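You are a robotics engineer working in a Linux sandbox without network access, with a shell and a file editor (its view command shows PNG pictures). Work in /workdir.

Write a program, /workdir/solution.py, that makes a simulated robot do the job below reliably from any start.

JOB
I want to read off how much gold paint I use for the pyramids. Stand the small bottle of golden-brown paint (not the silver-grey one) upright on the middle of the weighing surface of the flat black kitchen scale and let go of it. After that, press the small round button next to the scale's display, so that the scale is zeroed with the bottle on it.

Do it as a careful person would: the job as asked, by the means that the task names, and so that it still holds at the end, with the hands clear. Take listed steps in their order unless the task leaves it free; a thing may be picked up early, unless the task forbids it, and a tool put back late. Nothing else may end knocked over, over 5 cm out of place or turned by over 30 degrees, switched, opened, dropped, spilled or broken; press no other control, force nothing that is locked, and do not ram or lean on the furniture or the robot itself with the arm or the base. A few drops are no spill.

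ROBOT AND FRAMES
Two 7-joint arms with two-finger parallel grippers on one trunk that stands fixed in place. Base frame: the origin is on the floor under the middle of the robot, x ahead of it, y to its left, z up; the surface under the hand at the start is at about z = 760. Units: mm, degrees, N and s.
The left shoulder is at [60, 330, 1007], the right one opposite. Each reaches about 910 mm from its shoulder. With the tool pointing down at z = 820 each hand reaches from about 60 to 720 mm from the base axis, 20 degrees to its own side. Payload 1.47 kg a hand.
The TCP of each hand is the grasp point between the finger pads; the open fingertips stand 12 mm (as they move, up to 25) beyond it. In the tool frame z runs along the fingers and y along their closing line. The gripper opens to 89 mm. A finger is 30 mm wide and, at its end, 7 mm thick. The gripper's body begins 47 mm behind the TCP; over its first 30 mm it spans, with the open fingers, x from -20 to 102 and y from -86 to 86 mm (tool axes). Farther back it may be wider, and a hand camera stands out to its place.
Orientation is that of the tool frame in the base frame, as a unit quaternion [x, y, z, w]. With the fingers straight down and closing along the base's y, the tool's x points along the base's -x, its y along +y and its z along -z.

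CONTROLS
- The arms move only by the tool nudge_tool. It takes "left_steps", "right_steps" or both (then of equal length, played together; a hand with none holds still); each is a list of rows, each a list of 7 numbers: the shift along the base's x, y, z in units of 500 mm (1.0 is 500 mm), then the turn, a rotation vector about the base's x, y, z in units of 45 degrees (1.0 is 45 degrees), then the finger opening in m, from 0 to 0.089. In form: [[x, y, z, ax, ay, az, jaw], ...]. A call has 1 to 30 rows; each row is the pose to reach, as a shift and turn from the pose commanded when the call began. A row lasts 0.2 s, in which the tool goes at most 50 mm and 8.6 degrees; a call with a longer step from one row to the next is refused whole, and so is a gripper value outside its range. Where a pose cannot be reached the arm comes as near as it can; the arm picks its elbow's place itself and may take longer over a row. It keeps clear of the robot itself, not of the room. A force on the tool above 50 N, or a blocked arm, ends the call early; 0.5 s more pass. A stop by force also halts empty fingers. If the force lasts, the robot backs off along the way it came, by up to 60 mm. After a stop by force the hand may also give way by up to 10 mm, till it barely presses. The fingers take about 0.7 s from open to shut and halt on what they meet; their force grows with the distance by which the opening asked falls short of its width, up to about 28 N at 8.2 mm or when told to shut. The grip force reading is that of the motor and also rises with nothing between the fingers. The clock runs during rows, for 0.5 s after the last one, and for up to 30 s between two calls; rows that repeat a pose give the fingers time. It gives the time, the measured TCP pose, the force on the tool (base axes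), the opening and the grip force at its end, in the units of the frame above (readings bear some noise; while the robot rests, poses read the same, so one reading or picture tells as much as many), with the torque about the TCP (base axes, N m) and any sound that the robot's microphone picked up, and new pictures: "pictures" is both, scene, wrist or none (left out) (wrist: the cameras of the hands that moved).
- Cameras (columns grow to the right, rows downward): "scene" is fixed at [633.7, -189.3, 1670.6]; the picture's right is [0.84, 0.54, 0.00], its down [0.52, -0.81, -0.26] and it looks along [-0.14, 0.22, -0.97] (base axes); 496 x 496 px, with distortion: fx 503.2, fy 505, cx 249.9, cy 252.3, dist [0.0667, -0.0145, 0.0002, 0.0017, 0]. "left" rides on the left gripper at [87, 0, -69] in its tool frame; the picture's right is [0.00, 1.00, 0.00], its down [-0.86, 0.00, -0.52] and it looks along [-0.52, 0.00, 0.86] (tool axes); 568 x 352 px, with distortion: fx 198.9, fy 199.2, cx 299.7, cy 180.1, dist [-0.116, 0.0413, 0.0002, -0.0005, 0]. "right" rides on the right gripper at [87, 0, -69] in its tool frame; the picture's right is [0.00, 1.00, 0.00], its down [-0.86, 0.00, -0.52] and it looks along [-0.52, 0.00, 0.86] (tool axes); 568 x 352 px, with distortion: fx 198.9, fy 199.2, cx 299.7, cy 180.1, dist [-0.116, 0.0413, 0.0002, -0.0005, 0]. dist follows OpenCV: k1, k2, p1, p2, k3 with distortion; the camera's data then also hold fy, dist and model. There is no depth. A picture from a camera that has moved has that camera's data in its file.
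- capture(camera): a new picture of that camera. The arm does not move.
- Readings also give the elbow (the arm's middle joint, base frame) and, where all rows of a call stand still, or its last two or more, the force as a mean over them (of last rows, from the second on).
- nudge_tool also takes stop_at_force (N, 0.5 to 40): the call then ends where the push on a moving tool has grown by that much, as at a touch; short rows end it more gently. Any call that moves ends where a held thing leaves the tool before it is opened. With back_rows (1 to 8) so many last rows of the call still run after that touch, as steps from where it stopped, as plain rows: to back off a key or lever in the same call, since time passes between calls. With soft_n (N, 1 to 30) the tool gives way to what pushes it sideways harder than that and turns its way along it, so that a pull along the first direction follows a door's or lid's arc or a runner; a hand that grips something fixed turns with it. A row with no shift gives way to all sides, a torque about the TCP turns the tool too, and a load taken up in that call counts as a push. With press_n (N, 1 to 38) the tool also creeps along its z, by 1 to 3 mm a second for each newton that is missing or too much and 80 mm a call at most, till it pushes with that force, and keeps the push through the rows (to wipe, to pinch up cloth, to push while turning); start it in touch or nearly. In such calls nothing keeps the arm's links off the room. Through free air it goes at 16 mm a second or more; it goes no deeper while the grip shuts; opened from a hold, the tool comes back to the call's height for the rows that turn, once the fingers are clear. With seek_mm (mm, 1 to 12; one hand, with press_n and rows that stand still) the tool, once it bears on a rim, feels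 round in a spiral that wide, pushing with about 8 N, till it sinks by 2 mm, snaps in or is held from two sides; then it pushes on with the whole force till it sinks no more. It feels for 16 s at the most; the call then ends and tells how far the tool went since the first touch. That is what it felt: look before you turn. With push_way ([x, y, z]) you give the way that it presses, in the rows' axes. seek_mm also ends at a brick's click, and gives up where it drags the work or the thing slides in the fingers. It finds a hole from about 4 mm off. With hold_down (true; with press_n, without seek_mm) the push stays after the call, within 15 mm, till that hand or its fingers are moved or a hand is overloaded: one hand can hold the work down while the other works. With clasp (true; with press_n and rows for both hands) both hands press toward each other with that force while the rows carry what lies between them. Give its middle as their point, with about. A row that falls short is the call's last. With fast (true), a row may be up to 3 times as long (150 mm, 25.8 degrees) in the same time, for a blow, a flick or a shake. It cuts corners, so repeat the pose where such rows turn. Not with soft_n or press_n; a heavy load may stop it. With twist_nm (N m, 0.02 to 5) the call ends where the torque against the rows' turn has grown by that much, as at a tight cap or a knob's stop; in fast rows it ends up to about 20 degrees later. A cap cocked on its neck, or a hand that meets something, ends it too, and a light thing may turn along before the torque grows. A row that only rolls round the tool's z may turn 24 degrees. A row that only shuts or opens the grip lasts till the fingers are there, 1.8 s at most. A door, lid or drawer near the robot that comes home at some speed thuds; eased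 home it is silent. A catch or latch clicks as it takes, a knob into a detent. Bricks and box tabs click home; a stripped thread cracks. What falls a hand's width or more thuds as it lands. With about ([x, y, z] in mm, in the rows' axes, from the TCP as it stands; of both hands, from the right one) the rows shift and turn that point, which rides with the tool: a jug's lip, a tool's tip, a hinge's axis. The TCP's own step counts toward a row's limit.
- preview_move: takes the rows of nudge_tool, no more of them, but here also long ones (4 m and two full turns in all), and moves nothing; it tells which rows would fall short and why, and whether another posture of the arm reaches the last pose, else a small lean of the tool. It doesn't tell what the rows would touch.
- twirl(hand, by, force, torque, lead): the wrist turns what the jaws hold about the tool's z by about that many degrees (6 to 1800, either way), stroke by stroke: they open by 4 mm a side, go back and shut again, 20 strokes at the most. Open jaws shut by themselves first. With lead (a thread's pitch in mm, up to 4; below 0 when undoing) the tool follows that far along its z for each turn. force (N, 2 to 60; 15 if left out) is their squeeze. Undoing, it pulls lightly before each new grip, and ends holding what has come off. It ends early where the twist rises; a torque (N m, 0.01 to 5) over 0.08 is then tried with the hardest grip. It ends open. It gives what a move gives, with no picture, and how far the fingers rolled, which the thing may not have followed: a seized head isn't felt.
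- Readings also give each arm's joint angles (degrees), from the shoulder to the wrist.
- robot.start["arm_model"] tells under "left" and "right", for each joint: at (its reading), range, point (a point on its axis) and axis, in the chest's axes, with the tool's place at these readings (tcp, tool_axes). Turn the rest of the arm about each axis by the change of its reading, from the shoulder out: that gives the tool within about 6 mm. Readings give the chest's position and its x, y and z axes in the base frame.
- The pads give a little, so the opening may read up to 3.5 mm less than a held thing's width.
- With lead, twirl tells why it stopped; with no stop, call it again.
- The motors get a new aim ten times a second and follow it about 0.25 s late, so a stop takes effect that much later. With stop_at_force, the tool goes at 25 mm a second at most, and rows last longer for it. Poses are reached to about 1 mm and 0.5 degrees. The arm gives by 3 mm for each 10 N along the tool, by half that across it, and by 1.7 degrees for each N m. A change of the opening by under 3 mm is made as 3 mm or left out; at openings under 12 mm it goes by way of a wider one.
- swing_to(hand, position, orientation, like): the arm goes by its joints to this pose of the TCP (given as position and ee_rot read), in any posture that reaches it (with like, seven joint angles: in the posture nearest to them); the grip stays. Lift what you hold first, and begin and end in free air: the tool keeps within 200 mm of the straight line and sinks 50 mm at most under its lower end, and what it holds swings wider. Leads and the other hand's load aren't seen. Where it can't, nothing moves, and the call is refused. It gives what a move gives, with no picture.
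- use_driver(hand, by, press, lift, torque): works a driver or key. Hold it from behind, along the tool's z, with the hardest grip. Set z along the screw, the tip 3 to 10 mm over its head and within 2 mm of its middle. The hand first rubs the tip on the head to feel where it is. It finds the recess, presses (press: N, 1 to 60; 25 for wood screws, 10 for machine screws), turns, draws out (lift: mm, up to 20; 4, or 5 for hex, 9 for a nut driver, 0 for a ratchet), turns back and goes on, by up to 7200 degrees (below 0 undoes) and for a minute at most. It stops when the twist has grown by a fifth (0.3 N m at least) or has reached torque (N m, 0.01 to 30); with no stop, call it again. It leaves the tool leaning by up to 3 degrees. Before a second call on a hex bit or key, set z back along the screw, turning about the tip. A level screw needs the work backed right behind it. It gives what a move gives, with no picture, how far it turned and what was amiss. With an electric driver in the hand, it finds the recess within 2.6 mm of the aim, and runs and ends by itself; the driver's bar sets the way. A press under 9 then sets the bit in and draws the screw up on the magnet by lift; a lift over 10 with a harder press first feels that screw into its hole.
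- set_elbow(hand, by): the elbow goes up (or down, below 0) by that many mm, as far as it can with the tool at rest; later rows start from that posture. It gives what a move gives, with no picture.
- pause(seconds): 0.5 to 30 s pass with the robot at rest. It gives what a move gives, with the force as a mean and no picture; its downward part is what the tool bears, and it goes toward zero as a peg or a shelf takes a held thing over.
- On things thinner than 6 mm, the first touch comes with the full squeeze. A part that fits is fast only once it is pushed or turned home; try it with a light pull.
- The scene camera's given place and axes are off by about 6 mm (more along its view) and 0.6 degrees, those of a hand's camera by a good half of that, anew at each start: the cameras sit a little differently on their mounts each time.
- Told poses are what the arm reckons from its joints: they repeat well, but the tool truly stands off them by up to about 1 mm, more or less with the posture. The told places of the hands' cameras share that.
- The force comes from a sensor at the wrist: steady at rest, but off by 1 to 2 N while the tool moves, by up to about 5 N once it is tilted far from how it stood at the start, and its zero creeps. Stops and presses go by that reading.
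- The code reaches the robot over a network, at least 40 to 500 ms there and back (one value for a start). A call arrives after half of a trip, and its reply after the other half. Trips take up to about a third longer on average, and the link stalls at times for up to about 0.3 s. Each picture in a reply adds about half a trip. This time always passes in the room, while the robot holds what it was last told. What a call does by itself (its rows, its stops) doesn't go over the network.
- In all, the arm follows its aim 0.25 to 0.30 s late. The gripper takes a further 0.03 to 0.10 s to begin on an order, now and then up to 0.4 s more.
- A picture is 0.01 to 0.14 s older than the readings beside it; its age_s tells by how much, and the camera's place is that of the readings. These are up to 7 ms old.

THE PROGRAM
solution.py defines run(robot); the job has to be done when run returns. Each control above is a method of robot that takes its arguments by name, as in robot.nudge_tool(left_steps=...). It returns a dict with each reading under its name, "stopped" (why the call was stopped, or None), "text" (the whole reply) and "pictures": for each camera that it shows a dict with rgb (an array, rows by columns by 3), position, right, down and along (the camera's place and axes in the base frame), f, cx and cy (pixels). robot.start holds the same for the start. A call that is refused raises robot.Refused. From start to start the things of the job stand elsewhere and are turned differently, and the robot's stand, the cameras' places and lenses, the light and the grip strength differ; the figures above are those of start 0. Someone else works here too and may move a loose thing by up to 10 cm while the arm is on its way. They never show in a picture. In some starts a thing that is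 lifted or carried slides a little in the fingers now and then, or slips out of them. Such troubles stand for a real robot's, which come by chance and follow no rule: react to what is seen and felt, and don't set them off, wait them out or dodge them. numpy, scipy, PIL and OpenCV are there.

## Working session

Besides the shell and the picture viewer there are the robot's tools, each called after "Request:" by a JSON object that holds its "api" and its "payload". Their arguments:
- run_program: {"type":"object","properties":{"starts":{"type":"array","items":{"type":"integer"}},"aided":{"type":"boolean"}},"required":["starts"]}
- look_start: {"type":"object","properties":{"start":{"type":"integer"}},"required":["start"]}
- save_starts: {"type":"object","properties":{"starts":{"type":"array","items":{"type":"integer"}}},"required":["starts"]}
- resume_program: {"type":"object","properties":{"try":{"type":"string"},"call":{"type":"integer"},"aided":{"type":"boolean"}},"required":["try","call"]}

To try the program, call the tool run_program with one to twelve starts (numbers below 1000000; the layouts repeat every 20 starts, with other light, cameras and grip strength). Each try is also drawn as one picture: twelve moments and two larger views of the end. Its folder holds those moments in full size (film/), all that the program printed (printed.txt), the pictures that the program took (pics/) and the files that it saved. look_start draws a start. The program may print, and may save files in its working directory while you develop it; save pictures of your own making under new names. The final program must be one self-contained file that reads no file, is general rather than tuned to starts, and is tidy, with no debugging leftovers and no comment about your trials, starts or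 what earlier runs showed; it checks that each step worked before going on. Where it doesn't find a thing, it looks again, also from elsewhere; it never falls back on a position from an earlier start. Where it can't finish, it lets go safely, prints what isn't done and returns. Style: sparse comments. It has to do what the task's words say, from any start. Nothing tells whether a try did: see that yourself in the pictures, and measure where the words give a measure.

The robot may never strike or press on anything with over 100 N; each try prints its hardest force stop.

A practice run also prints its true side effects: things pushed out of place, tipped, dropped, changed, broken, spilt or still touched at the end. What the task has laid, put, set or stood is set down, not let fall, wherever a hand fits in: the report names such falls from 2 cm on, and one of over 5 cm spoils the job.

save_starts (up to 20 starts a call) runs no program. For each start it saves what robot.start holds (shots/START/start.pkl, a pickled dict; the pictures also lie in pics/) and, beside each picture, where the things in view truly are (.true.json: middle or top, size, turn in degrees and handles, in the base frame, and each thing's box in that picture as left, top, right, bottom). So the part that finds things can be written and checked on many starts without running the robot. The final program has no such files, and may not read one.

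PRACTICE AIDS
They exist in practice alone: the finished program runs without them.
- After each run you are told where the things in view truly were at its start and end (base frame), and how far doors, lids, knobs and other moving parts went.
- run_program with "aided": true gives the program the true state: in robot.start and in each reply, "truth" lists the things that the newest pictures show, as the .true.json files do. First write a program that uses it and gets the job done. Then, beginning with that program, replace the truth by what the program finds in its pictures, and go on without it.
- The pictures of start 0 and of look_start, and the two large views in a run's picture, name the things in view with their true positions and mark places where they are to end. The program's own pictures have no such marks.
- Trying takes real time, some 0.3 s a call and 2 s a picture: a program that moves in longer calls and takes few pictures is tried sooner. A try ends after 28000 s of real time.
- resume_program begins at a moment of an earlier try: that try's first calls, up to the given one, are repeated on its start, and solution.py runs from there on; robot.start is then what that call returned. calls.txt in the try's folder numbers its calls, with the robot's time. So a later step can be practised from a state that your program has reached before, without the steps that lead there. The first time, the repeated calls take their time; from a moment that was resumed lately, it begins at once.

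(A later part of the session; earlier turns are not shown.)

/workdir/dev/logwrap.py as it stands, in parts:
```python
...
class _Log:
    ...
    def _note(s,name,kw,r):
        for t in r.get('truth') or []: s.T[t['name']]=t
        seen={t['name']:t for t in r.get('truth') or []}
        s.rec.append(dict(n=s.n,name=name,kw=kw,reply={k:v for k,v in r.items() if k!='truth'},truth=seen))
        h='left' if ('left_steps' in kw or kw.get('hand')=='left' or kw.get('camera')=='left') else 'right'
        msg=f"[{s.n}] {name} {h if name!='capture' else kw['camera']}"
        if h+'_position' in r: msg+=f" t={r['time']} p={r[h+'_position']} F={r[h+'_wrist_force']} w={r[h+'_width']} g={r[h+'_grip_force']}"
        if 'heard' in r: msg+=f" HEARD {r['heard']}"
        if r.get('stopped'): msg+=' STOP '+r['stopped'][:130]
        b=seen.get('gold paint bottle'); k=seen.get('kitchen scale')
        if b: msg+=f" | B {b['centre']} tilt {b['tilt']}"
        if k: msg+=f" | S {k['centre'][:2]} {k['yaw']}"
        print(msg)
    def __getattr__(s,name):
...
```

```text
truly, at the end (base frame, mm): gold paint bottle middle [629.0, -1.0, 825.0], turned 113.0 degrees; kitchen scale pan top [628.0, 0.0, 778.0], turned -90.0 degrees; kitchen scale tare button middle [524.0, -55.0, 779.0], slid to -0.0 (shut 0.0, open 2.0); gold paint cap middle [629.0, -1.0, 867.0], turned 113.0 degrees; kitchen scale middle [610.0, 0.0, 769.0], turned -90.0 degrees; folded gold pyramid middle [774.0, -292.0, 792.0], its own corners [[897.0, -300.0, 767.0], [897.0, -291.0, 767.0], [711.0, -182.0, 762.0], [705.0, -398.0, 762.0]], 73% lying open; top silver blank middle [827.0, -289.0, 764.0], its own corners [[726.0, -151.0, 764.0], [672.0, -360.0, 761.0], [884.0, -414.0, 767.0], [942.0, -209.0, 766.0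]], 100% lying open; gold pyramid blank middle [835.0, -299.0, 763.0], its own corners [[700.0, -179.0, 762.0], [702.0, -392.0, 762.0], [913.0, -415.0, 764.0], [934.0, -201.0, 765.0]], 100% lying open; gold pyramid blank middle [834.0, -303.0, 761.0], its own corners [[704.0, -182.0, 761.0], [696.0, -403.0, 761.0], [915.0, -420.0, 762.0], [934.0, -199.0, 762.0]], 100% lying open; silver pyramid blank middle [835.0, -306.0, 761.0], its own corners [[703.0, -184.0, 760.0], [699.0, -406.0, 760.0], [912.0, -422.0, 762.0], [939.0, -204.0, 761.0]], 100% lying open; silver pyramid blank middle [837.0, -303.0, 762.0], its own corners [[708.0, -182.0, 761.0], [692.0, -395.0, 762.0], [919.0, -418.0, 764.0], [941.0, -207.0, 764.0]], 100% lying open; silver pyramid blank middle [838.0, -305.0, 762.0], its own corners [[706.0, -184.0, 761.0], [698.0, -399.0, 761.0], [918.0, -420.0, 763.0], [942.0, -207.0, 763.0]], 100% lying open; dish of silver paint middle [810.0, 230.0, 774.0], turned -90.0 degrees
truly, parts that move: kitchen scale tare button slides from 0 (shut) to 2 (open) mm: -0 at the start, -0 to 1.5 on the way, -0 at the end
-14.0, 825.0] tilt 0 | S [610.0, 0.0] -90.0
[19] nudge_tool left t=28.9 p=[629.8, 13.1, 862.6] F=[1.5, -1.0, 1.4] w=88.8 g=0.0 | B [679.0, -14.0, 825.0] tilt 0 | S [610.0, 0.0] -90.0
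[20] nudge_tool left t=32.2 p=[679.0, -14.2, 829.9] F=[1.6, -1.2, 1.5] w=88.8 g=0.1 | B [679.0, -14.0, 825.0] tilt 0 | S [610.0, 0.0] -90.0
[21] nudge_tool left t=33.0 p=[678.5, -13.8, 830.0] F=[2.0, -1.4, 1.6] w=63.9 g=27.3 | B [680.0, -15.0, 825.0] tilt 0 | S [610.0, 0.0] -90.0
[22] nudge_tool left t=34.0 p=[678.3, -13.7, 851.0] F=[1.4, -1.1, -0.4] w=63.9 g=27.2 | B [679.0, -14.0, 846.0] tilt 0 | S [610.0, 0.0] -90.0
[23] capture right | B [680.0, -14.0, 847.0] tilt 0 | S [610.0, 0.0] -90.0
[24] nudge_tool left t=35.4 p=[629.5, 0.2, 853.1] F=[1.9, -1.0, 0.0] w=63.9 g=26.9 | B [630.0, -1.0, 848.0] tilt 0 | S [610.0, 0.0] -90.0
[25] capture right | B [630.0, -1.0, 848.0] tilt 0 | S [610.0, 0.0] -90.0
[26] nudge_tool left t=38.3 p=[628.5, -0.5, 830.1] F=[1.8, -0.9, 1.6] w=63.9 g=27.3 STOP stopped in row 11 (left hand): the force on the tool changed by as much as was asked; the commanded pose now lies on the row's lin | B [629.0, -1.0, 825.0] tilt 0 | S [610.0, 0.0] -90.0
[27] nudge_tool left t=39.6 p=[628.5, -0.5, 830.1] F=[1.4, -1.2, 1.3] w=88.3 g=0.0 | B [629.0, -1.0, 825.0] tilt 0 | S [610.0, 0.0] -90.0
[28] nudge_tool left t=41.0 p=[553.1, 43.3, 879.9] F=[1.6, -1.1, 1.2] w=88.3 g=0.0 | B [629.0, -1.0, 825.0] tilt 0 | S [610.0, 0.0] -90.0
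[29] capture right | B [629.0, -1.0, 825.0] tilt 0 | S [610.0, 0.0] -90.0
[30] nudge_tool left t=42.8 p=[550.6, 45.0, 1000.1] F=[1.4, -0.8, 1.0] w=88.3 g=0.0 | B [629.0, -1.0, 825.0] tilt 0 | S [610.0, 0.0] -90.0
[31] swing_to left t=46.3 p=[523.5, -55.1, 981.4] F=[0.2, 0.1, 0.5] w=88.3 g=0.0 | B [629.0, -1.0, 825.0] tilt 0 | S [610.0, 0.0] -90.0
[32] nudge_tool left t=47.7 p=[524.0, -54.8, 890.5] F=[-0.2, -0.1, 0.2] w=0.0 g=23.2 | B [629.0, -1.0, 825.0] tilt 0 | S [610.0, 0.0] -90.0
[33] nudge_tool left t=48.9 p=[524.3, -55.7, 815.8] F=[-0.2, -0.1, 0.3] w=0.0 g=22.8 | B [629.0, -1.0, 825.0] tilt 0 | S [610.0, 0.0] -90.0
[34] nudge_tool left t=51.9 p=[524.8, -54.6, 803.2] F=[-0.3, 0.6, 2.4] w=0.0 g=22.3 HEARD click STOP stopped in row 11 (left hand): the force on the tool changed by as much as was asked; the commanded pose now lies on the row's lin | B [629.0, -1.0, 825.0] tilt 0 | S [610.0, 0.0] -90.0
[35] nudge_tool left t=53.1 p=[523.9, -54.8, 890.3] F=[-0.1, 0.0, -0.3] w=0.0 g=22.2 | B [629.0, -1.0, 825.0] tilt 0 | S [610.0, 0.0] -90.0

start 12: the program ran to its end; ended at 47 s after 23 calls; force stops 0; side effects: none; picture: runs/003_start12/film.png
truly, at the start (base frame, mm): gold paint bottle middle [757.0, 58.0, 807.0], turned 43.0 degrees; kitchen scale pan top [578.0, 0.0, 778.0], turned -90.0 degrees; kitchen scale tare button middle [474.0, -55.0, 779.0], slid to -0.0 (shut 0.0, open 2.0); kitchen scale middle [560.0, 0.0, 769.0], turned -90.0 degrees; gold paint cap middle [757.0, 58.0, 849.0], turned 43.0 degrees; folded gold pyramid middle [724.0, -292.0, 792.0], its own corners [[847.0, -300.0, 767.0], [847.0, -291.0, 767.0], [661.0, -182.0, 762.0], [655.0, -398.0, 762.0]], 73% lying open; dish of silver paint middle [760.0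, 230.0, 774.0], turned -90.0 degrees; wide flat brush middle [701.0, 330.0, 767.0], turned 2.0 degrees; medium flat brush middle [706.0, 389.0, 766.0], turned -2.0 degrees
truly, at the end (base frame, mm): gold paint bottle middle [579.0, -1.0, 825.0], turned 32.0 degrees; kitchen scale pan top [578.0, 0.0, 778.0], turned -90.0 degrees; kitchen scale tare button middle [474.0, -55.0, 779.0], slid to -0.0 (shut 0.0, open 2.0); gold paint cap middle [579.0, -1.0, 867.0], turned 32.0 degrees; kitchen scale middle [560.0, 0.0, 769.0], turned -90.0 degrees; folded gold pyramid middle [724.0, -292.0, 792.0], its own corners [[847.0, -300.0, 767.0], [847.0, -291.0, 767.0], [661.0, -182.0, 762.0], [655.0, -398.0, 762.0]], 73% lying open; top silver blank middle [777.0, -289.0, 764.0], its own corners [[676.0, -151.0, 764.0], [622.0, -360.0, 761.0], [834.0, -414.0, 767.0], [892.0, -209.0, 766.0]], 100% lying open; gold pyramid blank middle [785.0, -299.0, 763.0], its own corners [[650.0, -179.0, 762.0], [652.0, -392.0, 762.0], [863.0, -415.0, 764.0], [884.0, -201.0, 765.0]], 100% lying open; gold pyramid blank middle [784.0, -303.0, 761.0], its own corners [[654.0, -182.0, 761.0], [646.0, -402.0, 761.0], [865.0, -420.0, 762.0], [884.0, -199.0, 762.0]], 100% lying open; silver pyramid blank middle [785.0, -306.0, 761.0], its own corners [[653.0, -184.0, 760.0], [649.0, -406.0, 760.0], [862.0, -422.0, 762.0], [889.0, -204.0, 761.0]], 100% lying open; silver pyramid blank middle [787.0, -303.0, 762.0], its own corners [[658.0, -182.0, 761.0], [642.0, -395.0, 762.0], [869.0, -418.0, 764.0], [891.0, -207.0, 764.0]], 100% lying open; silver pyramid blank middle [788.0, -305.0, 762.0], its own corners [[656.0, -184.0, 761.0], [648.0, -399.0, 761.0], [868.0, -420.0, 763.0], [892.0, -207.0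, 763.0]], 100% lying open; dish of silver paint middle [760.0, 230.0, 774.0], turned -90.0 degrees
truly, parts that move: kitchen scale tare button slides from 0 (shut) to 2 (open) mm: -0 at the start, -0 to 1.6 on the way, -0 at the end
=0.0 | B [757.0, 58.0, 807.0] tilt 0 | S [560.0, 0.0] -90.0
[7] nudge_tool left t=14.8 p=[705.1, 79.2, 844.5] F=[0.0, 0.6, -2.8] w=88.7 g=0.1 | B [757.0, 58.0, 807.0] tilt 0 | S [560.0, 0.0] -90.0
[8] nudge_tool left t=18.4 p=[756.0, 57.5, 812.0] F=[0.0, 0.3, -2.9] w=88.7 g=0.1 | B [757.0, 58.0, 807.0] tilt 0 | S [560.0, 0.0] -90.0
[9] nudge_tool left t=20.2 p=[757.3, 58.4, 812.0] F=[-0.1, 0.5, -2.9] w=64.1 g=27.3 | B [758.0, 58.0, 807.0] tilt 0 | S [560.0, 0.0] -90.0
[10] nudge_tool left t=21.7 p=[756.5, 57.7, 851.1] F=[-0.3, 0.5, -4.6] w=64.1 g=27.0 | B [757.0, 57.0, 846.0] tilt 0 | S [560.0, 0.0] -90.0
[11] capture right | B [757.0, 57.0, 846.0] tilt 1 | S [560.0, 0.0] -90.0
[12] nudge_tool left t=24.8 p=[578.3, 1.0, 852.6] F=[0.7, 1.0, -4.0] w=64.1 g=26.9 | B [579.0, 1.0, 847.0] tilt 0 | S [560.0, 0.0] -90.0
[13] capture right | B [579.0, 0.0, 848.0] tilt 0 | S [560.0, 0.0] -90.0
[14] nudge_tool left t=28.6 p=[578.6, -0.6, 830.2] F=[0.2, 1.1, -2.6] w=64.1 g=27.3 STOP stopped in row 10 (left hand): the force on the tool changed by as much as was asked; the commanded pose now lies on the row's lin | B [579.0, -1.0, 825.0] tilt 0 | S [560.0, 0.0] -90.0
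[15] nudge_tool left t=30.0 p=[578.6, -0.6, 830.2] F=[0.4, 1.0, -2.5] w=88.4 g=0.0 | B [579.0, -1.0, 825.0] tilt 0 | S [560.0, 0.0] -90.0
[16] nudge_tool left t=31.8 p=[505.3, 46.7, 880.2] F=[0.4, 1.2, -2.6] w=88.4 g=0.2 | B [579.0, -1.0, 825.0] tilt 0 | S [560.0, 0.0] -90.0
[17] capture right | B [579.0, -1.0, 825.0] tilt 0 | S [560.0, 0.0] -90.0
[18] nudge_tool left t=34.5 p=[501.6, 48.1, 1000.2] F=[0.3, 0.9, -2.0] w=88.4 g=0.0 | B [579.0, -1.0, 825.0] tilt 0 | S [560.0, 0.0] -90.0
[19] swing_to left t=38.2 p=[473.9, -54.6, 981.1] F=[0.2, 0.5, 0.1] w=88.4 g=0.1 | B [579.0, -1.0, 825.0] tilt 0 | S [560.0, 0.0] -90.0
[20] nudge_tool left t=39.9 p=[473.7, -55.6, 890.6] F=[0.1, -0.3, 0.1] w=0.0 g=20.1 | B [579.0, -1.0, 825.0] tilt 0 | S [560.0, 0.0] -90.0
[21] nudge_tool left t=41.7 p=[473.9, -54.5, 816.4] F=[-0.1, 0.1, 0.0] w=0.0 g=20.1 | B [579.0, -1.0, 825.0] tilt 0 | S [560.0, 0.0] -90.0
[22] nudge_tool left t=44.9 p=[474.5, -55.0, 803.1] F=[-0.2, 0.5, 2.1] w=0.0 g=21.7 HEARD click STOP stopped in row 11 (left hand): the force on the tool changed by as much as was asked; the commanded pose now lies on the row's lin | B [579.0, -1.0, 825.0] tilt 0 | S [560.0, 0.0] -90.0
[23] nudge_tool left t=46.3 p=[474.5, -55.0, 890.6] F=[0.4, 0.4, 0.3] w=0.0 g=20.5 | B [579.0, -1.0, 825.0] tilt 0 | S [560.0, 0.0] -90.0

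start 16: the program ran to its end; ended at 41 s after 23 calls; force stops 0; side effects: none; picture: runs/003_start16/film.png
truly, at the start (base frame, mm): gold paint bottle middle [737.0, 103.0, 807.0], turned 121.0 degrees; kitchen scale pan top [578.0, 0.0, 778.0], turned -90.0 degrees; kitchen scale tare button middle [474.0, -55.0, 779.0], slid to -0.0 (shut 0.0, open 2.0); kitchen scale middle [560.0, 0.0, 769.0], turned -90.0 degrees; gold paint cap middle [737.0, 103.0, 849.0], turned 121.0 degrees; dish of silver paint middle [760.0, 230.0, 774.0], turned -90.0 degrees; wide flat brush middle [701.0, 330.0, 767.0], turned 2.0 degrees; folded gold pyramid middle [724.0, -292.0, 792.0], its own corners [[847.0, -300.0, 767.0], [847.0, -291.0, 767.0], [661.0, -182.0, 762.0], [655.0, -398.0, 762.0]], 73% lying open; medium flat brush middle [706.0, 389.0, 766.0], turned -2.0 degrees; narrow flat brush middle [696.0, 443.0, 766.0], turned 4.0 degrees
truly, at the end (base frame, mm): gold paint bottle middle [580.0, -1.0, 825.0], turned 105.0 degrees; kitchen scale pan top [578.0, 0.0, 778.0], turned -90.0 degrees; kitchen scale tare button middle [474.0, -55.0, 779.0], slid to -0.0 (shut 0.0, open 2.0); gold paint cap middle [580.0, -1.0, 867.0], turned 105.0 degrees; kitchen scale middle [560.0, 0.0, 769.0], turned -90.0 degrees; folded gold pyramid middle [724.0, -292.0, 792.0], its own corners [[847.0, -300.0, 767.0], [847.0, -291.0, 767.0], [661.0, -182.0, 762.0], [655.0, -398.0, 762.0]], 73% lying open; top silver blank middle [777.0, -289.0, 764.0], its own corners [[676.0, -151.0, 764.0], [622.0, -360.0, 761.0], [834.0, -414.0, 767.0], [892.0, -209.0, 766.0]], 100% lying open; gold pyramid blank middle [785.0, -299.0, 763.0], its own corners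 [[650.0, -179.0, 762.0], [652.0, -392.0, 762.0], [863.0, -415.0, 764.0], [884.0, -201.0, 765.0]], 100% lying open; gold pyramid blank middle [784.0, -303.0, 761.0], its own corners [[654.0, -182.0, 761.0], [646.0, -402.0, 761.0], [865.0, -420.0, 762.0], [884.0, -199.0, 762.0]], 100% lying open; silver pyramid blank middle [785.0, -306.0, 761.0], its own corners [[653.0, -184.0, 760.0], [649.0, -406.0, 760.0], [862.0, -422.0, 762.0], [889.0, -204.0, 761.0]], 100% lying open; silver pyramid blank middle [787.0, -303.0, 762.0], its own corners [[658.0, -182.0, 761.0], [642.0, -395.0, 762.0], [869.0, -418.0, 764.0], [891.0, -207.0, 764.0]], 100% lying open; silver pyramid blank middle [788.0, -305.0, 762.0], its own corners [[656.0, -184.0, 761.0], [648.0, -399.0, 761.0], [868.0, -420.0, 763.0], [892.0, -207.0, 763.0]], 100% lying open; dish of silver paint middle [760.0, 230.0, 774.0], turned -90.0 degrees
truly, parts that move: kitchen scale tare button slides from 0 (shut) to 2 (open) mm: -0 at the start, -0 to 1.5 on the way, -0 at the end
.0 | B [737.0, 103.0, 807.0] tilt 0 | S [560.0, 0.0] -90.0
[7] nudge_tool left t=13.5 p=[683.8, 120.1, 844.9] F=[0.0, 0.2, 0.4] w=88.9 g=0.0 | B [737.0, 103.0, 807.0] tilt 0 | S [560.0, 0.0] -90.0
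[8] nudge_tool left t=16.9 p=[736.9, 102.8, 811.8] F=[0.1, 0.2, 0.0] w=88.9 g=0.0 | B [737.0, 103.0, 807.0] tilt 0 | S [560.0, 0.0] -90.0
[9] nudge_tool left t=17.9 p=[736.3, 104.2, 811.6] F=[0.0, 0.2, 0.3] w=64.0 g=20.1 | B [738.0, 104.0, 807.0] tilt 0 | S [560.0, 0.0] -90.0
[10] nudge_tool left t=19.3 p=[736.9, 102.2, 852.0] F=[0.0, 0.2, -1.8] w=64.0 g=19.7 | B [738.0, 102.0, 847.0] tilt 1 | S [560.0, 0.0] -90.0
[11] capture right | B [738.0, 102.0, 848.0] tilt 1 | S [560.0, 0.0] -90.0
[12] nudge_tool left t=22.1 p=[578.0, 0.3, 852.6] F=[0.2, 0.3, -1.6] w=64.0 g=20.0 | B [578.0, 0.0, 847.0] tilt 1 | S [560.0, 0.0] -90.0
[13] capture right | B [579.0, 0.0, 847.0] tilt 1 | S [560.0, 0.0] -90.0
[14] nudge_tool left t=25.2 p=[579.3, -0.2, 830.4] F=[-0.4, 0.5, 0.0] w=64.0 g=19.7 STOP stopped in row 10 (left hand): the force on the tool changed by as much as was asked; the commanded pose now lies on the row's lin | B [580.0, -1.0, 825.0] tilt 0 | S [560.0, 0.0] -90.0
[15] nudge_tool left t=26.4 p=[579.3, -0.2, 830.5] F=[-0.1, 0.3, 0.1] w=88.4 g=0.1 | B [580.0, -1.0, 825.0] tilt 0 | S [560.0, 0.0] -90.0
[16] nudge_tool left t=28.1 p=[505.2, 47.1, 879.8] F=[0.1, 0.2, 0.2] w=88.4 g=0.0 | B [580.0, -1.0, 825.0] tilt 0 | S [560.0, 0.0] -90.0
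[17] capture right | B [580.0, -1.0, 825.0] tilt 0 | S [560.0, 0.0] -90.0
[18] nudge_tool left t=30.3 p=[501.9, 49.0, 999.9] F=[0.0, 0.6, 0.1] w=88.4 g=0.1 | B [580.0, -1.0, 825.0] tilt 0 | S [560.0, 0.0] -90.0
[19] swing_to left t=33.9 p=[473.8, -54.7, 981.1] F=[-0.1, 0.1, 0.3] w=88.4 g=0.0 | B [580.0, -1.0, 825.0] tilt 0 | S [560.0, 0.0] -90.0
[20] nudge_tool left t=35.4 p=[474.5, -55.2, 890.9] F=[0.1, 0.0, 0.5] w=0.0 g=17.5 | B [580.0, -1.0, 825.0] tilt 0 | S [560.0, 0.0] -90.0
[21] nudge_tool left t=37.0 p=[473.5, -55.0, 816.0] F=[-0.1, 0.1, 0.3] w=0.0 g=17.1 | B [580.0, -1.0, 825.0] tilt 0 | S [560.0, 0.0] -90.0
[22] nudge_tool left t=39.9 p=[473.8, -55.4, 803.4] F=[-0.4, 0.5, 2.4] w=0.0 g=14.8 HEARD click STOP stopped in row 11 (left hand): the force on the tool changed by as much as was asked; the commanded pose now lies on the row's lin | B [580.0, -1.0, 825.0] tilt 0 | S [560.0, 0.0] -90.0
[23] nudge_tool left t=41.2 p=[474.3, -53.7, 890.6] F=[0.2, 0.5, 0.1] w=0.0 g=17.1 | B [580.0, -1.0, 825.0] tilt 0 | S [560.0, 0.0] -90.0

start 17: the program ran to its end; ended at 42 s after 23 calls; force stops 0; side effects: none; picture: runs/003_start17/film.png
truly, at the start (base frame, mm): gold paint bottle middle [876.0, -5.0, 807.0], turned 17.0 degrees; kitchen scale pan top [578.0, 0.0, 778.0], turned -90.0 degrees; kitchen scale tare button middle [474.0, -55.0, 779.0], slid to -0.0 (shut 0.0, open 2.0); kitchen scale middle [560.0, 0.0, 769.0], turned -90.0 degrees; folded gold pyramid middle [724.0, -292.0, 792.0], its own corners [[847.0, -300.0, 767.0], [847.0, -291.0, 767.0], [661.0, -182.0, 762.0], [655.0, -398.0, 762.0]], 73% lying open; dish of silver paint middle [760.0, 230.0, 774.0], turned -90.0 degrees; wide flat brush middle [701.0, 330.0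, 767.0], turned 2.0 degrees
truly, at the end (base frame, mm): gold paint bottle middle [579.0, 1.0, 825.0], turned 28.0 degrees; kitchen scale pan top [578.0, 0.0, 778.0], turned -90.0 degrees; kitchen scale tare button middle [474.0, -55.0, 779.0], slid to -0.0 (shut 0.0, open 2.0); gold paint cap middle [579.0, 1.0, 867.0], turned 28.0 degrees; kitchen scale middle [560.0, 0.0, 769.0], turned -90.0 degrees; wide flat brush middle [701.0, 330.0, 767.0], turned 2.0 degrees; medium flat brush middle [706.0, 389.0, 766.0], turned -2.0 degrees; folded gold pyramid middle [724.0, -292.0, 792.0], its own corners [[847.0, -300.0, 767.0], [847.0, -291.0, 767.0], [661.0, -182.0, 762.0], [655.0, -398.0, 762.0]], 73% lying open; dish of silver paint middle [760.0, 230.0, 774.0], turned -90.0 degrees; narrow flat brush middle [696.0, 443.0, 766.0], turned 4.0 degrees; top silver blank middle [777.0, -289.0, 764.0], its own corners [[676.0, -151.0, 764.0], [622.0, -360.0, 761.0], [834.0, -414.0, 767.0], [892.0, -209.0, 766.0]], 100% lying open; gold pyramid blank middle [785.0, -299.0, 763.0], its own corners [[650.0, -179.0, 762.0], [652.0, -392.0, 762.0], [863.0, -415.0, 764.0], [884.0, -201.0, 765.0]], 100% lying open; gold pyramid blank middle [784.0, -303.0, 761.0], its own corners [[654.0, -182.0, 761.0], [646.0, -402.0, 761.0], [865.0, -420.0, 762.0], [884.0, -199.0, 762.0]], 100% lying open; silver pyramid blank middle [785.0, -306.0, 761.0], its own corners [[653.0, -184.0, 760.0], [649.0, -406.0, 760.0], [862.0, -422.0, 762.0], [889.0, -204.0, 761.0]], 100% lying open; silver pyramid blank middle [787.0, -303.0, 762.0], its own corners [[658.0, -182.0, 761.0], [642.0, -395.0, 762.0], [869.0, -418.0, 764.0], [891.0, -207.0, 764.0]], 100% lying open; silver pyramid blank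 middle [788.0, -305.0, 762.0], its own corners [[656.0, -184.0, 761.0], [648.0, -399.0, 761.0], [868.0, -420.0, 763.0], [892.0, -207.0, 763.0]], 100% lying open
truly, parts that move: kitchen scale tare button slides from 0 (shut) to 2 (open) mm: -0 at the start, -0 to 1.6 on the way, -0 at the end
 S [560.0, 0.0] -90.0
[6] nudge_tool right t=12.1 p=[771.7, -46.1, 878.3] F=[3.6, 1.6, 0.5] w=88.8 g=0.1 | B [876.0, -5.0, 807.0] tilt 0 | S [560.0, 0.0] -90.0
[7] nudge_tool right t=13.4 p=[823.3, -25.7, 843.9] F=[3.2, 1.5, 0.6] w=88.8 g=0.1 | B [876.0, -5.0, 807.0] tilt 0 | S [560.0, 0.0] -90.0
[8] nudge_tool right t=17.5 p=[877.0, -6.2, 811.9] F=[3.3, 1.8, 0.3] w=88.8 g=0.0 | B [876.0, -5.0, 807.0] tilt 0
[9] nudge_tool right t=19.7 p=[874.8, -3.9, 811.9] F=[3.6, 1.2, 0.5] w=63.3 g=24.9 | B [875.0, -3.0, 807.0] tilt 0
[10] nudge_tool right t=21.0 p=[876.0, -5.3, 851.5] F=[3.2, 1.7, -1.3] w=63.3 g=24.9 | B [876.0, -5.0, 847.0] tilt 0
[11] capture left | B [876.0, -5.0, 847.0] tilt 0
[12] nudge_tool right t=24.1 p=[578.4, -0.5, 852.7] F=[3.8, 1.4, -1.2] w=63.3 g=25.2 | B [579.0, 0.0, 848.0] tilt 0 | S [560.0, 0.0] -90.0
[13] capture left | B [579.0, 0.0, 848.0] tilt 0 | S [560.0, 0.0] -90.0
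[14] nudge_tool right t=26.9 p=[578.7, 0.7, 830.0] F=[3.3, 1.6, 0.4] w=63.3 g=24.8 STOP stopped in row 10 (right hand): the force on the tool changed by as much as was asked; the commanded pose now lies on the row's li | B [579.0, 1.0, 825.0] tilt 0 | S [560.0, 0.0] -90.0
[15] nudge_tool right t=28.1 p=[578.7, 0.6, 830.0] F=[3.4, 1.5, 0.8] w=88.8 g=0.1 | B [579.0, 1.0, 825.0] tilt 0 | S [560.0, 0.0] -90.0
[16] nudge_tool right t=29.7 p=[505.0, -46.3, 879.5] F=[3.5, 1.6, 0.8] w=88.8 g=0.1 | B [579.0, 1.0, 825.0] tilt 0 | S [560.0, 0.0] -90.0
[17] capture left | B [579.0, 1.0, 825.0] tilt 0 | S [560.0, 0.0] -90.0
[18] nudge_tool right t=32.2 p=[502.0, -48.3, 1000.2] F=[2.6, 1.1, 0.3] w=88.8 g=0.1 | B [579.0, 1.0, 825.0] tilt 0 | S [560.0, 0.0] -90.0
[19] swing_to right t=35.6 p=[474.5, -54.7, 980.9] F=[0.1, 0.1, 0.3] w=88.8 g=0.2 | B [579.0, 1.0, 825.0] tilt 0 | S [560.0, 0.0] -90.0
[20] nudge_tool right t=36.9 p=[473.3, -55.1, 891.4] F=[-0.2, 0.0, 0.1] w=0.0 g=22.4 | B [579.0, 1.0, 825.0] tilt 0 | S [560.0, 0.0] -90.0
[21] nudge_tool right t=38.1 p=[473.6, -54.5, 815.2] F=[0.1, 0.0, 0.1] w=0.0 g=23.2 | B [579.0, 1.0, 825.0] tilt 0 | S [560.0, 0.0] -90.0
[22] nudge_tool right t=41.2 p=[474.1, -55.0, 803.3] F=[0.0, 0.0, 2.3] w=0.0 g=21.8 HEARD click STOP stopped in row 11 (right hand): the force on the tool changed by as much as was asked; the commanded pose now lies on the row's li | B [579.0, 1.0, 825.0] tilt 0 | S [560.0, 0.0] -90.0
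[23] nudge_tool right t=42.4 p=[474.5, -56.1, 890.6] F=[0.0, 0.1, 0.5] w=0.0 g=22.3 | B [579.0, 1.0, 825.0] tilt 0 | S [560.0, 0.0] -90.0

start 18: the program ran to its end; ended at 62 s after 33 calls; force stops 0; side effects: none; picture: runs/003_start18/film.png
truly, at the start (base frame, mm): gold paint bottle middle [794.0, -83.0, 807.0], turned 177.0 degrees; kitchen scale pan top [578.0, -50.0, 778.0], turned -90.0 degrees; kitchen scale tare button middle [474.0, -105.0, 779.0], slid to -0.0 (shut 0.0, open 2.0); kitchen scale middle [560.0, -50.0, 769.0], turned -90.0 degrees; dish of silver paint middle [760.0, 180.0, 774.0], turned -90.0 degrees; wide flat brush middle [701.0, 280.0, 767.0], turned 2.0 degrees; gold paint cap middle [794.0, -83.0, 849.0], turned 177.0 degrees; medium flat brush middle [706.0, 339.0, 766.0], turned -2.0 degrees; folded gold pyramid middle [724.0, -342.0, 792.0], its own corners [[847.0, -350.0, 767.0], [847.0, -341.0, 767.0], [661.0, -232.0, 762.0], [655.0, -448.0, 762.0]], 73% lying open; narrow flat brush middle [696.0, 393.0, 766.0], turned 4.0 degrees
truly, at the end (base frame, mm): gold paint bottle middle [579.0, -50.0, 825.0], turned -179.0 degrees; kitchen scale pan top [578.0, -50.0, 778.0], turned -90.0 degrees; kitchen scale tare button middle [474.0, -105.0, 779.0], slid to -0.0 (shut 0.0, open 2.0); gold paint cap middle [579.0, -50.0, 867.0], turned -179.0 degrees; kitchen scale middle [560.0, -50.0, 769.0], turned -90.0 degrees; wide flat brush middle [701.0, 280.0, 767.0], turned 2.0 degrees; medium flat brush middle [706.0, 339.0, 766.0], turned -2.0 degrees; folded gold pyramid middle [724.0, -342.0, 792.0], its own corners [[847.0, -350.0, 767.0], [847.0, -341.0, 767.0], [661.0, -232.0, 762.0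], [655.0, -448.0, 762.0]], 73% lying open; dish of silver paint middle [760.0, 180.0, 774.0], turned -90.0 degrees; narrow flat brush middle [696.0, 393.0, 766.0], turned 4.0 degrees; top silver blank middle [777.0, -339.0, 764.0], its own corners [[676.0, -201.0, 764.0], [622.0, -410.0, 761.0], [834.0, -464.0, 767.0], [892.0, -259.0, 766.0]], 100% lying open; gold pyramid blank middle [785.0, -349.0, 763.0], its own corners [[650.0, -229.0, 762.0], [651.0, -442.0, 762.0], [863.0, -465.0, 764.0], [884.0, -251.0, 765.0]], 100% lying open; gold pyramid blank middle [784.0, -353.0, 761.0], its own corners [[654.0, -232.0, 761.0], [646.0, -452.0, 761.0], [865.0, -470.0, 762.0], [884.0, -249.0, 762.0]], 100% lying open; silver pyramid blank middle [785.0, -356.0, 761.0], its own corners [[653.0, -234.0, 760.0], [649.0, -456.0, 760.0], [862.0, -472.0, 762.0], [889.0, -254.0, 761.0]], 100% lying open; silver pyramid blank middle [787.0, -353.0, 762.0], its own corners [[658.0, -232.0, 761.0], [642.0, -445.0, 762.0], [869.0, -468.0, 764.0], [891.0, -257.0, 764.0]], 100% lying open; silver pyramid blank middle [788.0, -355.0, 762.0], its own corners [[656.0, -234.0, 761.0], [648.0, -449.0, 761.0], [868.0, -470.0, 763.0], [892.0, -257.0, 763.0]], 100% lying open
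truly, parts that move: kitchen scale tare button slides from 0 (shut) to 2 (open) mm: -0 at the start, -0 to 1.6 on the way, -0 at the end
=[739.8, -100.8, 844.9] F=[-0.8, 0.7, 0.2] w=88.7 g=0.1 | B [794.0, -82.0, 807.0] tilt 0 | S [560.0, -50.0] -90.0
[18] nudge_tool right t=35.3 p=[794.1, -82.3, 812.1] F=[-0.4, 0.4, 0.3] w=88.7 g=0.1 | B [794.0, -82.0, 807.0] tilt 0 | S [560.0, -50.0] -90.0
[19] nudge_tool right t=36.4 p=[794.1, -81.2, 811.7] F=[-0.4, 0.6, 0.6] w=62.9 g=20.4 | B [794.0, -81.0, 807.0] tilt 0 | S [560.0, -50.0] -90.0
[20] nudge_tool right t=38.0 p=[793.7, -82.8, 851.2] F=[-0.1, 0.5, -1.2] w=62.9 g=20.2 | B [794.0, -83.0, 847.0] tilt 0 | S [560.0, -50.0] -90.0
[21] capture left | B [794.0, -82.0, 847.0] tilt 0 | S [560.0, -50.0] -90.0
[22] nudge_tool right t=41.0 p=[578.6, -50.2, 852.4] F=[-0.1, 0.3, -1.1] w=62.9 g=19.8 | B [579.0, -50.0, 848.0] tilt 0 | S [560.0, -50.0] -90.0
[23] capture left | B [578.0, -50.0, 849.0] tilt 0 | S [560.0, -50.0] -90.0
[24] nudge_tool right t=44.4 p=[578.5, -49.5, 829.5] F=[-0.5, 0.4, -0.3] w=62.9 g=20.3 STOP stopped in row 10 (right hand): the force on the tool changed by as much as was asked; the commanded pose now lies on the row's li | B [579.0, -50.0, 825.0] tilt 0 | S [560.0, -50.0] -90.0
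[25] nudge_tool right t=45.9 p=[577.7, -49.2, 829.9] F=[-0.4, 0.2, 0.2] w=88.7 g=0.0 | B [579.0, -50.0, 825.0] tilt 0 | S [560.0, -50.0] -90.0
[26] nudge_tool right t=47.6 p=[502.0, -91.2, 879.1] F=[0.0, 0.6, 0.9] w=88.7 g=0.1 | B [579.0, -50.0, 825.0] tilt 0 | S [560.0, -50.0] -90.0
[27] capture left | B [579.0, -50.0, 825.0] tilt 0 | S [560.0, -50.0] -90.0
[28] nudge_tool right t=50.0 p=[498.8, -92.3, 999.9] F=[-0.3, 0.6, 0.6] w=88.7 g=0.0 | B [579.0, -50.0, 825.0] tilt 0 | S [560.0, -50.0] -90.0
[29] swing_to right t=54.0 p=[474.2, -105.2, 980.8] F=[-0.1, -0.3, -0.1] w=88.7 g=0.0 | B [579.0, -50.0, 825.0] tilt 0 | S [560.0, -50.0] -90.0
[30] nudge_tool right t=55.3 p=[474.3, -105.2, 891.1] F=[0.1, -0.1, -0.3] w=0.0 g=15.5 | B [579.0, -50.0, 825.0] tilt 0 | S [560.0, -50.0] -90.0
[31] nudge_tool right t=56.8 p=[473.4, -104.3, 816.2] F=[-0.1, -0.1, -0.1] w=0.0 g=15.6 | B [579.0, -50.0, 825.0] tilt 0 | S [560.0, -50.0] -90.0
[32] nudge_tool right t=59.8 p=[474.7, -104.7, 803.8] F=[-0.1, -0.8, 2.4] w=0.0 g=18.0 HEARD click STOP stopped in row 11 (right hand): the force on the tool changed by as much as was asked; the commanded pose now lies on the row's li | B [579.0, -50.0, 825.0] tilt 0 | S [560.0, -50.0] -90.0
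[33] nudge_tool right t=61.2 p=[472.7, -105.1, 890.5] F=[-0.2, 0.0, 0.3] w=0.0 g=14.5 | B [579.0, -50.0, 825.0] tilt 0 | S [560.0, -50.0] -90.0

start 19: the program ran to its end; ended at 75 s after 45 calls; force stops 0; side effects: none; picture: runs/003_start19/film.png
truly, at the start (base frame, mm): gold paint bottle middle [906.0, -112.0, 807.0], turned -120.0 degrees; kitchen scale pan top [578.0, -100.0, 778.0], turned -90.0 degrees; kitchen scale tare button middle [474.0, -155.0, 779.0], slid to -0.0 (shut 0.0, open 2.0); kitchen scale middle [560.0, -100.0, 769.0], turned -90.0 degrees; wide flat brush middle [701.0, 230.0, 767.0], turned 2.0 degrees; dish of silver paint middle [760.0, 130.0, 774.0], turned -90.0 degrees; medium flat brush middle [706.0, 289.0, 766.0], turned -2.0 degrees; narrow flat brush middle [696.0, 343.0, 766.0], turned 4.0 degrees
truly, at the end (base frame, mm): gold paint bottle middle [579.0, -99.0, 825.0], turned -99.0 degrees; kitchen scale pan top [578.0, -100.0, 778.0], turned -90.0 degrees; kitchen scale tare button middle [474.0, -155.0, 779.0], slid to -0.0 (shut 0.0, open 2.0); gold paint cap middle [579.0, -99.0, 867.0], turned -99.0 degrees; kitchen scale middle [560.0, -100.0, 769.0], turned -90.0 degrees; wide flat brush middle [701.0, 230.0, 767.0], turned 2.0 degrees; medium flat brush middle [706.0, 289.0, 766.0], turned -2.0 degrees; folded gold pyramid middle [724.0, -392.0, 792.0], its own corners [[847.0, -400.0, 767.0], [847.0, -391.0, 767.0], [661.0, -282.0, 762.0], [655.0, -498.0, 762.0]], 73% lying open; dish of silver paint middle [760.0, 130.0, 774.0], turned -90.0 degrees; narrow flat brush middle [696.0, 343.0, 766.0], turned 4.0 degrees; top silver blank middle [777.0, -389.0, 764.0], its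 own corners [[676.0, -251.0, 764.0], [622.0, -460.0, 761.0], [834.0, -514.0, 767.0], [892.0, -309.0, 766.0]], 100% lying open; gold pyramid blank middle [785.0, -399.0, 763.0], its own corners [[650.0, -279.0, 762.0], [651.0, -492.0, 762.0], [863.0, -515.0, 764.0], [884.0, -301.0, 765.0]], 100% lying open; gold pyramid blank middle [784.0, -403.0, 761.0], its own corners [[654.0, -282.0, 761.0], [646.0, -502.0, 761.0], [865.0, -520.0, 762.0], [884.0, -299.0, 762.0]], 100% lying open; silver pyramid blank middle [785.0, -406.0, 761.0], its own corners [[653.0, -284.0, 760.0], [649.0, -506.0, 760.0], [862.0, -522.0, 762.0], [889.0, -304.0, 761.0]], 100% lying open; silver pyramid blank middle [787.0, -403.0, 762.0], its own corners [[658.0, -282.0, 761.0], [642.0, -495.0, 762.0], [869.0, -518.0, 764.0], [891.0, -307.0, 764.0]], 100% lying open; silver pyramid blank middle [788.0, -405.0, 762.0], its own corners [[656.0, -284.0, 761.0], [648.0, -499.0, 761.0], [868.0, -520.0, 763.0], [892.0, -307.0, 763.0]], 100% lying open
truly, parts that move: kitchen scale tare button slides from 0 (shut) to 2 (open) mm: -0 at the start, -0 to 1.6 on the way, -0 at the end
842.9] F=[0.1, 0.0, 0.2] w=88.8 g=0.0 | B [801.0, -100.0, 807.0] tilt 0 | S [560.0, -100.0] -90.0
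[30] nudge_tool right t=52.1 p=[800.8, -100.4, 812.1] F=[0.0, 0.4, 0.1] w=88.8 g=0.0 | B [801.0, -100.0, 807.0] tilt 0 | S [560.0, -100.0] -90.0
[31] nudge_tool right t=53.0 p=[801.1, -99.9, 812.5] F=[-0.3, -0.3, 0.9] w=63.6 g=25.4 | B [801.0, -100.0, 807.0] tilt 0 | S [560.0, -100.0] -90.0
[32] nudge_tool right t=54.2 p=[801.1, -100.5, 851.4] F=[0.1, 0.5, -1.6] w=63.6 g=25.4 | B [801.0, -100.0, 846.0] tilt 1 | S [560.0, -100.0] -90.0
[33] capture left | B [801.0, -100.0, 847.0] tilt 0 | S [560.0, -100.0] -90.0
[34] nudge_tool right t=56.9 p=[577.8, -100.1, 853.1] F=[0.2, 0.6, -1.6] w=63.6 g=25.3 | B [578.0, -100.0, 847.0] tilt 0 | S [560.0, -100.0] -90.0
[35] capture left | B [578.0, -100.0, 847.0] tilt 1 | S [560.0, -100.0] -90.0
[36] nudge_tool right t=59.9 p=[578.8, -99.3, 830.8] F=[0.4, 0.2, 0.0] w=63.6 g=25.0 STOP stopped in row 10 (right hand): the force on the tool changed by as much as was asked; the commanded pose now lies on the row's li | B [579.0, -99.0, 825.0] tilt 0 | S [560.0, -100.0] -90.0
[37] nudge_tool right t=61.2 p=[578.8, -99.3, 830.9] F=[0.2, 0.5, 0.3] w=88.8 g=0.1 | B [579.0, -99.0, 825.0] tilt 0 | S [560.0, -100.0] -90.0
[38] nudge_tool right t=62.6 p=[498.3, -133.9, 880.2] F=[0.4, 0.3, 0.3] w=88.8 g=0.0 | B [579.0, -99.0, 825.0] tilt 0 | S [560.0, -100.0] -90.0
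[39] capture left | B [579.0, -99.0, 825.0] tilt 0 | S [560.0, -100.0] -90.0
[40] nudge_tool right t=64.5 p=[496.4, -137.1, 1001.5] F=[-0.1, 1.0, 0.5] w=88.8 g=0.0 | B [579.0, -99.0, 825.0] tilt 0 | S [560.0, -100.0] -90.0
[41] swing_to right t=68.3 p=[474.2, -154.9, 980.6] F=[0.0, 0.4, 0.0] w=88.8 g=0.1 | B [579.0, -99.0, 825.0] tilt 0 | S [560.0, -100.0] -90.0
[42] nudge_tool right t=69.6 p=[473.5, -154.8, 891.1] F=[0.2, 0.2, 0.1] w=0.0 g=22.6 | B [579.0, -99.0, 825.0] tilt 0 | S [560.0, -100.0] -90.0
[43] nudge_tool right t=71.0 p=[473.9, -155.2, 816.0] F=[0.1, 0.4, -0.1] w=0.0 g=22.7 | B [579.0, -99.0, 825.0] tilt 0 | S [560.0, -100.0] -90.0
[44] nudge_tool right t=73.8 p=[474.2, -155.5, 803.2] F=[-0.3, -0.1, 2.3] w=0.0 g=22.2 HEARD click STOP stopped in row 11 (right hand): the force on the tool changed by as much as was asked; the commanded pose now lies on the row's li | B [579.0, -99.0, 825.0] tilt 0 | S [560.0, -100.0] -90.0
[45] nudge_tool right t=75.0 p=[474.2, -155.3, 890.9] F=[-0.1, 0.1, 0.3] w=0.0 g=22.8 | B [579.0, -99.0, 825.0] tilt 0 | S [560.0, -100.0] -90.0
```

```bash
cd /workdir; for s in 9 18 19; do echo == $s; sed -n '10,28p' runs/003_start$s/printed.txt | sed -e 's/nudge_tool/n/; s/| S.*//' | grep -v capture | cut -c1-260 | head -$([ $s = 19 ] && echo 15 || echo 7); done; sed -i "s/        print(msg)/        open('log.txt','a').write(msg+'\\\\n')/" dev/logwrap.py; grep -n log.txt dev/logwrap.py
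```

```text
== 9
[9] n left t=17.8 p=[818.2, 21.3, 811.5] F=[1.5, -0.7, 1.3] w=62.8 g=23.6 | B [819.0, 21.0, 808.0] tilt 0 
[10] n left t=19.1 p=[818.5, 21.3, 852.2] F=[1.7, -0.8, -0.3] w=62.8 g=23.3 | B [819.0, 21.0, 848.0] tilt 0 
[12] n left t=21.4 p=[628.8, -0.2, 852.3] F=[1.2, -1.3, 1.8] w=54.5 g=0.0 STOP stopped in row 8 (left hand): the held thing left the tool; the commanded pose is now the measured one | B [679.0, -14.0, 825.0] tilt 0 
[14] n left t=22.8 p=[628.8, -0.1, 852.3] F=[1.4, -1.1, 1.6] w=88.8 g=0.1 | B [679.0, -14.0, 825.0] tilt 0 
[15] n left t=24.3 p=[553.3, 43.4, 901.6] F=[1.6, -1.0, 1.2] w=88.8 g=0.2 | B [679.0, -14.0, 825.0] tilt 0 
[17] n left t=25.9 p=[550.7, 45.7, 999.8] F=[1.4, -0.8, 1.1] w=88.8 g=0.0 | B [679.0, -14.0, 825.0] tilt 0 
[18] n left t=27.4 p=[580.7, 40.3, 895.5] F=[1.3, -0.8, 1.5] w=88.8 g=0.1 | B [679.0, -14.0, 825.0] tilt 0 
== 18
[9] n right t=19.3 p=[794.9, -83.1, 812.6] F=[-0.6, 0.2, 1.0] w=63.3 g=20.8 | B [795.0, -83.0, 807.0] tilt 0 
[10] n right t=20.8 p=[793.4, -83.1, 851.3] F=[-0.2, 0.6, -0.1] w=54.0 g=0.1 STOP stopped in row 3 (right hand): the held thing left the tool; the commanded pose is now the measured one | B [794.0, -82.0, 807.0] tilt 0 
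[12] n right t=22.7 p=[793.5, -83.0, 851.1] F=[-0.2, 0.7, 0.0] w=88.7 g=0.1 | B [794.0, -82.0, 807.0] tilt 0 
[13] n right t=24.5 p=[710.6, -110.2, 900.5] F=[-0.6, 0.4, 0.1] w=88.7 g=0.0 | B [794.0, -82.0, 807.0] tilt 0 
[15] n right t=27.7 p=[498.5, -92.4, 1000.5] F=[-0.8, 0.0, 0.7] w=88.7 g=0.0 | B [794.0, -82.0, 807.0] tilt 0 
[16] n right t=30.3 p=[688.7, -117.7, 876.8] F=[-0.2, 0.3, -0.3] w=88.7 g=0.2 | B [794.0, -82.0, 807.0] tilt 0 
[17] n right t=31.8 p=[739.8, -100.8, 844.9] F=[-0.8, 0.7, 0.2] w=88.7 g=0.1 | B [794.0, -82.0, 807.0] tilt 0 
== 19
[9] n right t=18.8 p=[905.6, -111.8, 812.4] F=[0.2, 0.1, -0.2] w=63.6 g=25.2 | B [905.0, -112.0, 807.0] tilt 0
[10] n right t=20.3 p=[906.2, -112.0, 852.2] F=[0.0, 0.0, 0.0] w=54.0 g=0.1 STOP stopped in row 3 (right hand): the held thing left the tool; the commanded pose is now the measured one | B [906.0, -108.0, 807.0] tilt 0
[12] n right t=21.8 p=[906.3, -112.1, 852.3] F=[0.1, 0.1, 0.0] w=88.8 g=0.0 | B [906.0, -108.0, 807.0] tilt 0
[13] n right t=23.3 p=[822.4, -134.9, 902.2] F=[0.2, 0.0, -0.2] w=88.8 g=0.0 | B [906.0, -108.0, 807.0] tilt 0 
[15] n right t=26.7 p=[496.0, -135.5, 1000.4] F=[0.2, 0.3, -0.2] w=88.8 g=0.1 | B [906.0, -108.0, 807.0] tilt 0 
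[16] n right t=29.7 p=[797.1, -136.5, 876.9] F=[0.2, 0.4, 0.0] w=88.8 g=0.1 | B [906.0, -108.0, 807.0] tilt 0 
[17] n right t=31.2 p=[851.7, -122.0, 845.0] F=[0.0, 0.2, 0.0] w=88.8 g=0.0 | B [906.0, -108.0, 807.0] tilt 0 
[18] n right t=34.5 p=[905.9, -108.4, 811.3] F=[0.1, 0.3, 0.0] w=88.8 g=0.2 | B [906.0, -108.0, 807.0] tilt 0
[19] n right t=36.0 p=[905.8, -108.5, 811.7] F=[0.1, 0.1, 0.1] w=62.8 g=22.7 | B [906.0, -108.0, 807.0] tilt 0
[20] n right t=37.5 p=[906.0, -107.8, 852.7] F=[0.0, 0.2, -1.5] w=62.8 g=23.2 | B [906.0, -108.0, 848.0] tilt 1
[22] n right t=39.8 p=[734.1, -104.1, 852.4] F=[0.2, 0.3, 0.0] w=54.0 g=0.1 STOP stopped in row 8 (right hand): the held thing left the tool; the commanded pose is now the measured one | B [801.0, -100.0, 807.0] tilt 0 
[24] n right t=41.3 p=[734.3, -103.7, 852.1] F=[0.1, 0.2, 0.2] w=88.8 g=0.1 | B [801.0, -100.0, 807.0] tilt 0 
[25] n right t=42.8 p=[650.9, -133.1, 902.2] F=[0.2, 0.3, 0.0] w=88.8 g=0.0 | B [801.0, -100.0, 807.0] tilt 0 
[27] n right t=45.3 p=[495.9, -136.5, 1000.2] F=[0.3, 0.0, 0.1] w=88.8 g=0.0 | B [801.0, -100.0, 807.0] tilt 0 
21:        open('log.txt','a').write(msg+'\n')
```

Request:
{"api": "save_starts", "payload": {"starts": [20,21,22,23,24,25,26,27,28,29,30,31,32,33,34,35,36,37,38,39]}}

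```text
shots/20: start.pkl, pics/000_scene.true.json, pics/000_right.true.json, pics/000_left.true.json
shots/21: start.pkl, pics/000_scene.true.json, pics/000_right.true.json, pics/000_left.true.json
shots/22: start.pkl, pics/000_scene.true.json, pics/000_right.true.json, pics/000_left.true.json
shots/23: start.pkl, pics/000_scene.true.json, pics/000_right.true.json, pics/000_left.true.json
shots/24: start.pkl, pics/000_scene.true.json, pics/000_right.true.json, pics/000_left.true.json
shots/25: start.pkl, pics/000_scene.true.json, pics/000_right.true.json, pics/000_left.true.json
shots/26: start.pkl, pics/000_scene.true.json, pics/000_right.true.json, pics/000_left.true.json
shots/27: start.pkl, pics/000_scene.true.json, pics/000_right.true.json, pics/000_left.true.json
shots/28: start.pkl, pics/000_scene.true.json, pics/000_right.true.json, pics/000_left.true.json
shots/29: start.pkl, pics/000_scene.true.json, pics/000_right.true.json, pics/000_left.true.json
shots/30: start.pkl, pics/000_scene.true.json, pics/000_right.true.json, pics/000_left.true.json
shots/31: start.pkl, pics/000_scene.true.json, pics/000_right.true.json, pics/000_left.true.json
shots/32: start.pkl, pics/000_scene.true.json, pics/000_right.true.json, pics/000_left.true.json
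shots/33: start.pkl, pics/000_scene.true.json, pics/000_right.true.json, pics/000_left.true.json
shots/34: start.pkl, pics/000_scene.true.json, pics/000_right.true.json, pics/000_left.true.json
shots/35: start.pkl, pics/000_scene.true.json, pics/000_right.true.json, pics/000_left.true.json
shots/36: start.pkl, pics/000_scene.true.json, pics/000_right.true.json, pics/000_left.true.json
shots/37: start.pkl, pics/000_scene.true.json, pics/000_right.true.json, pics/000_left.true.json
shots/38: start.pkl, pics/000_scene.true.json, pics/000_right.true.json, pics/000_left.true.json
shots/39: start.pkl, pics/000_scene.true.json, pics/000_right.true.json, pics/000_left.true.json
```

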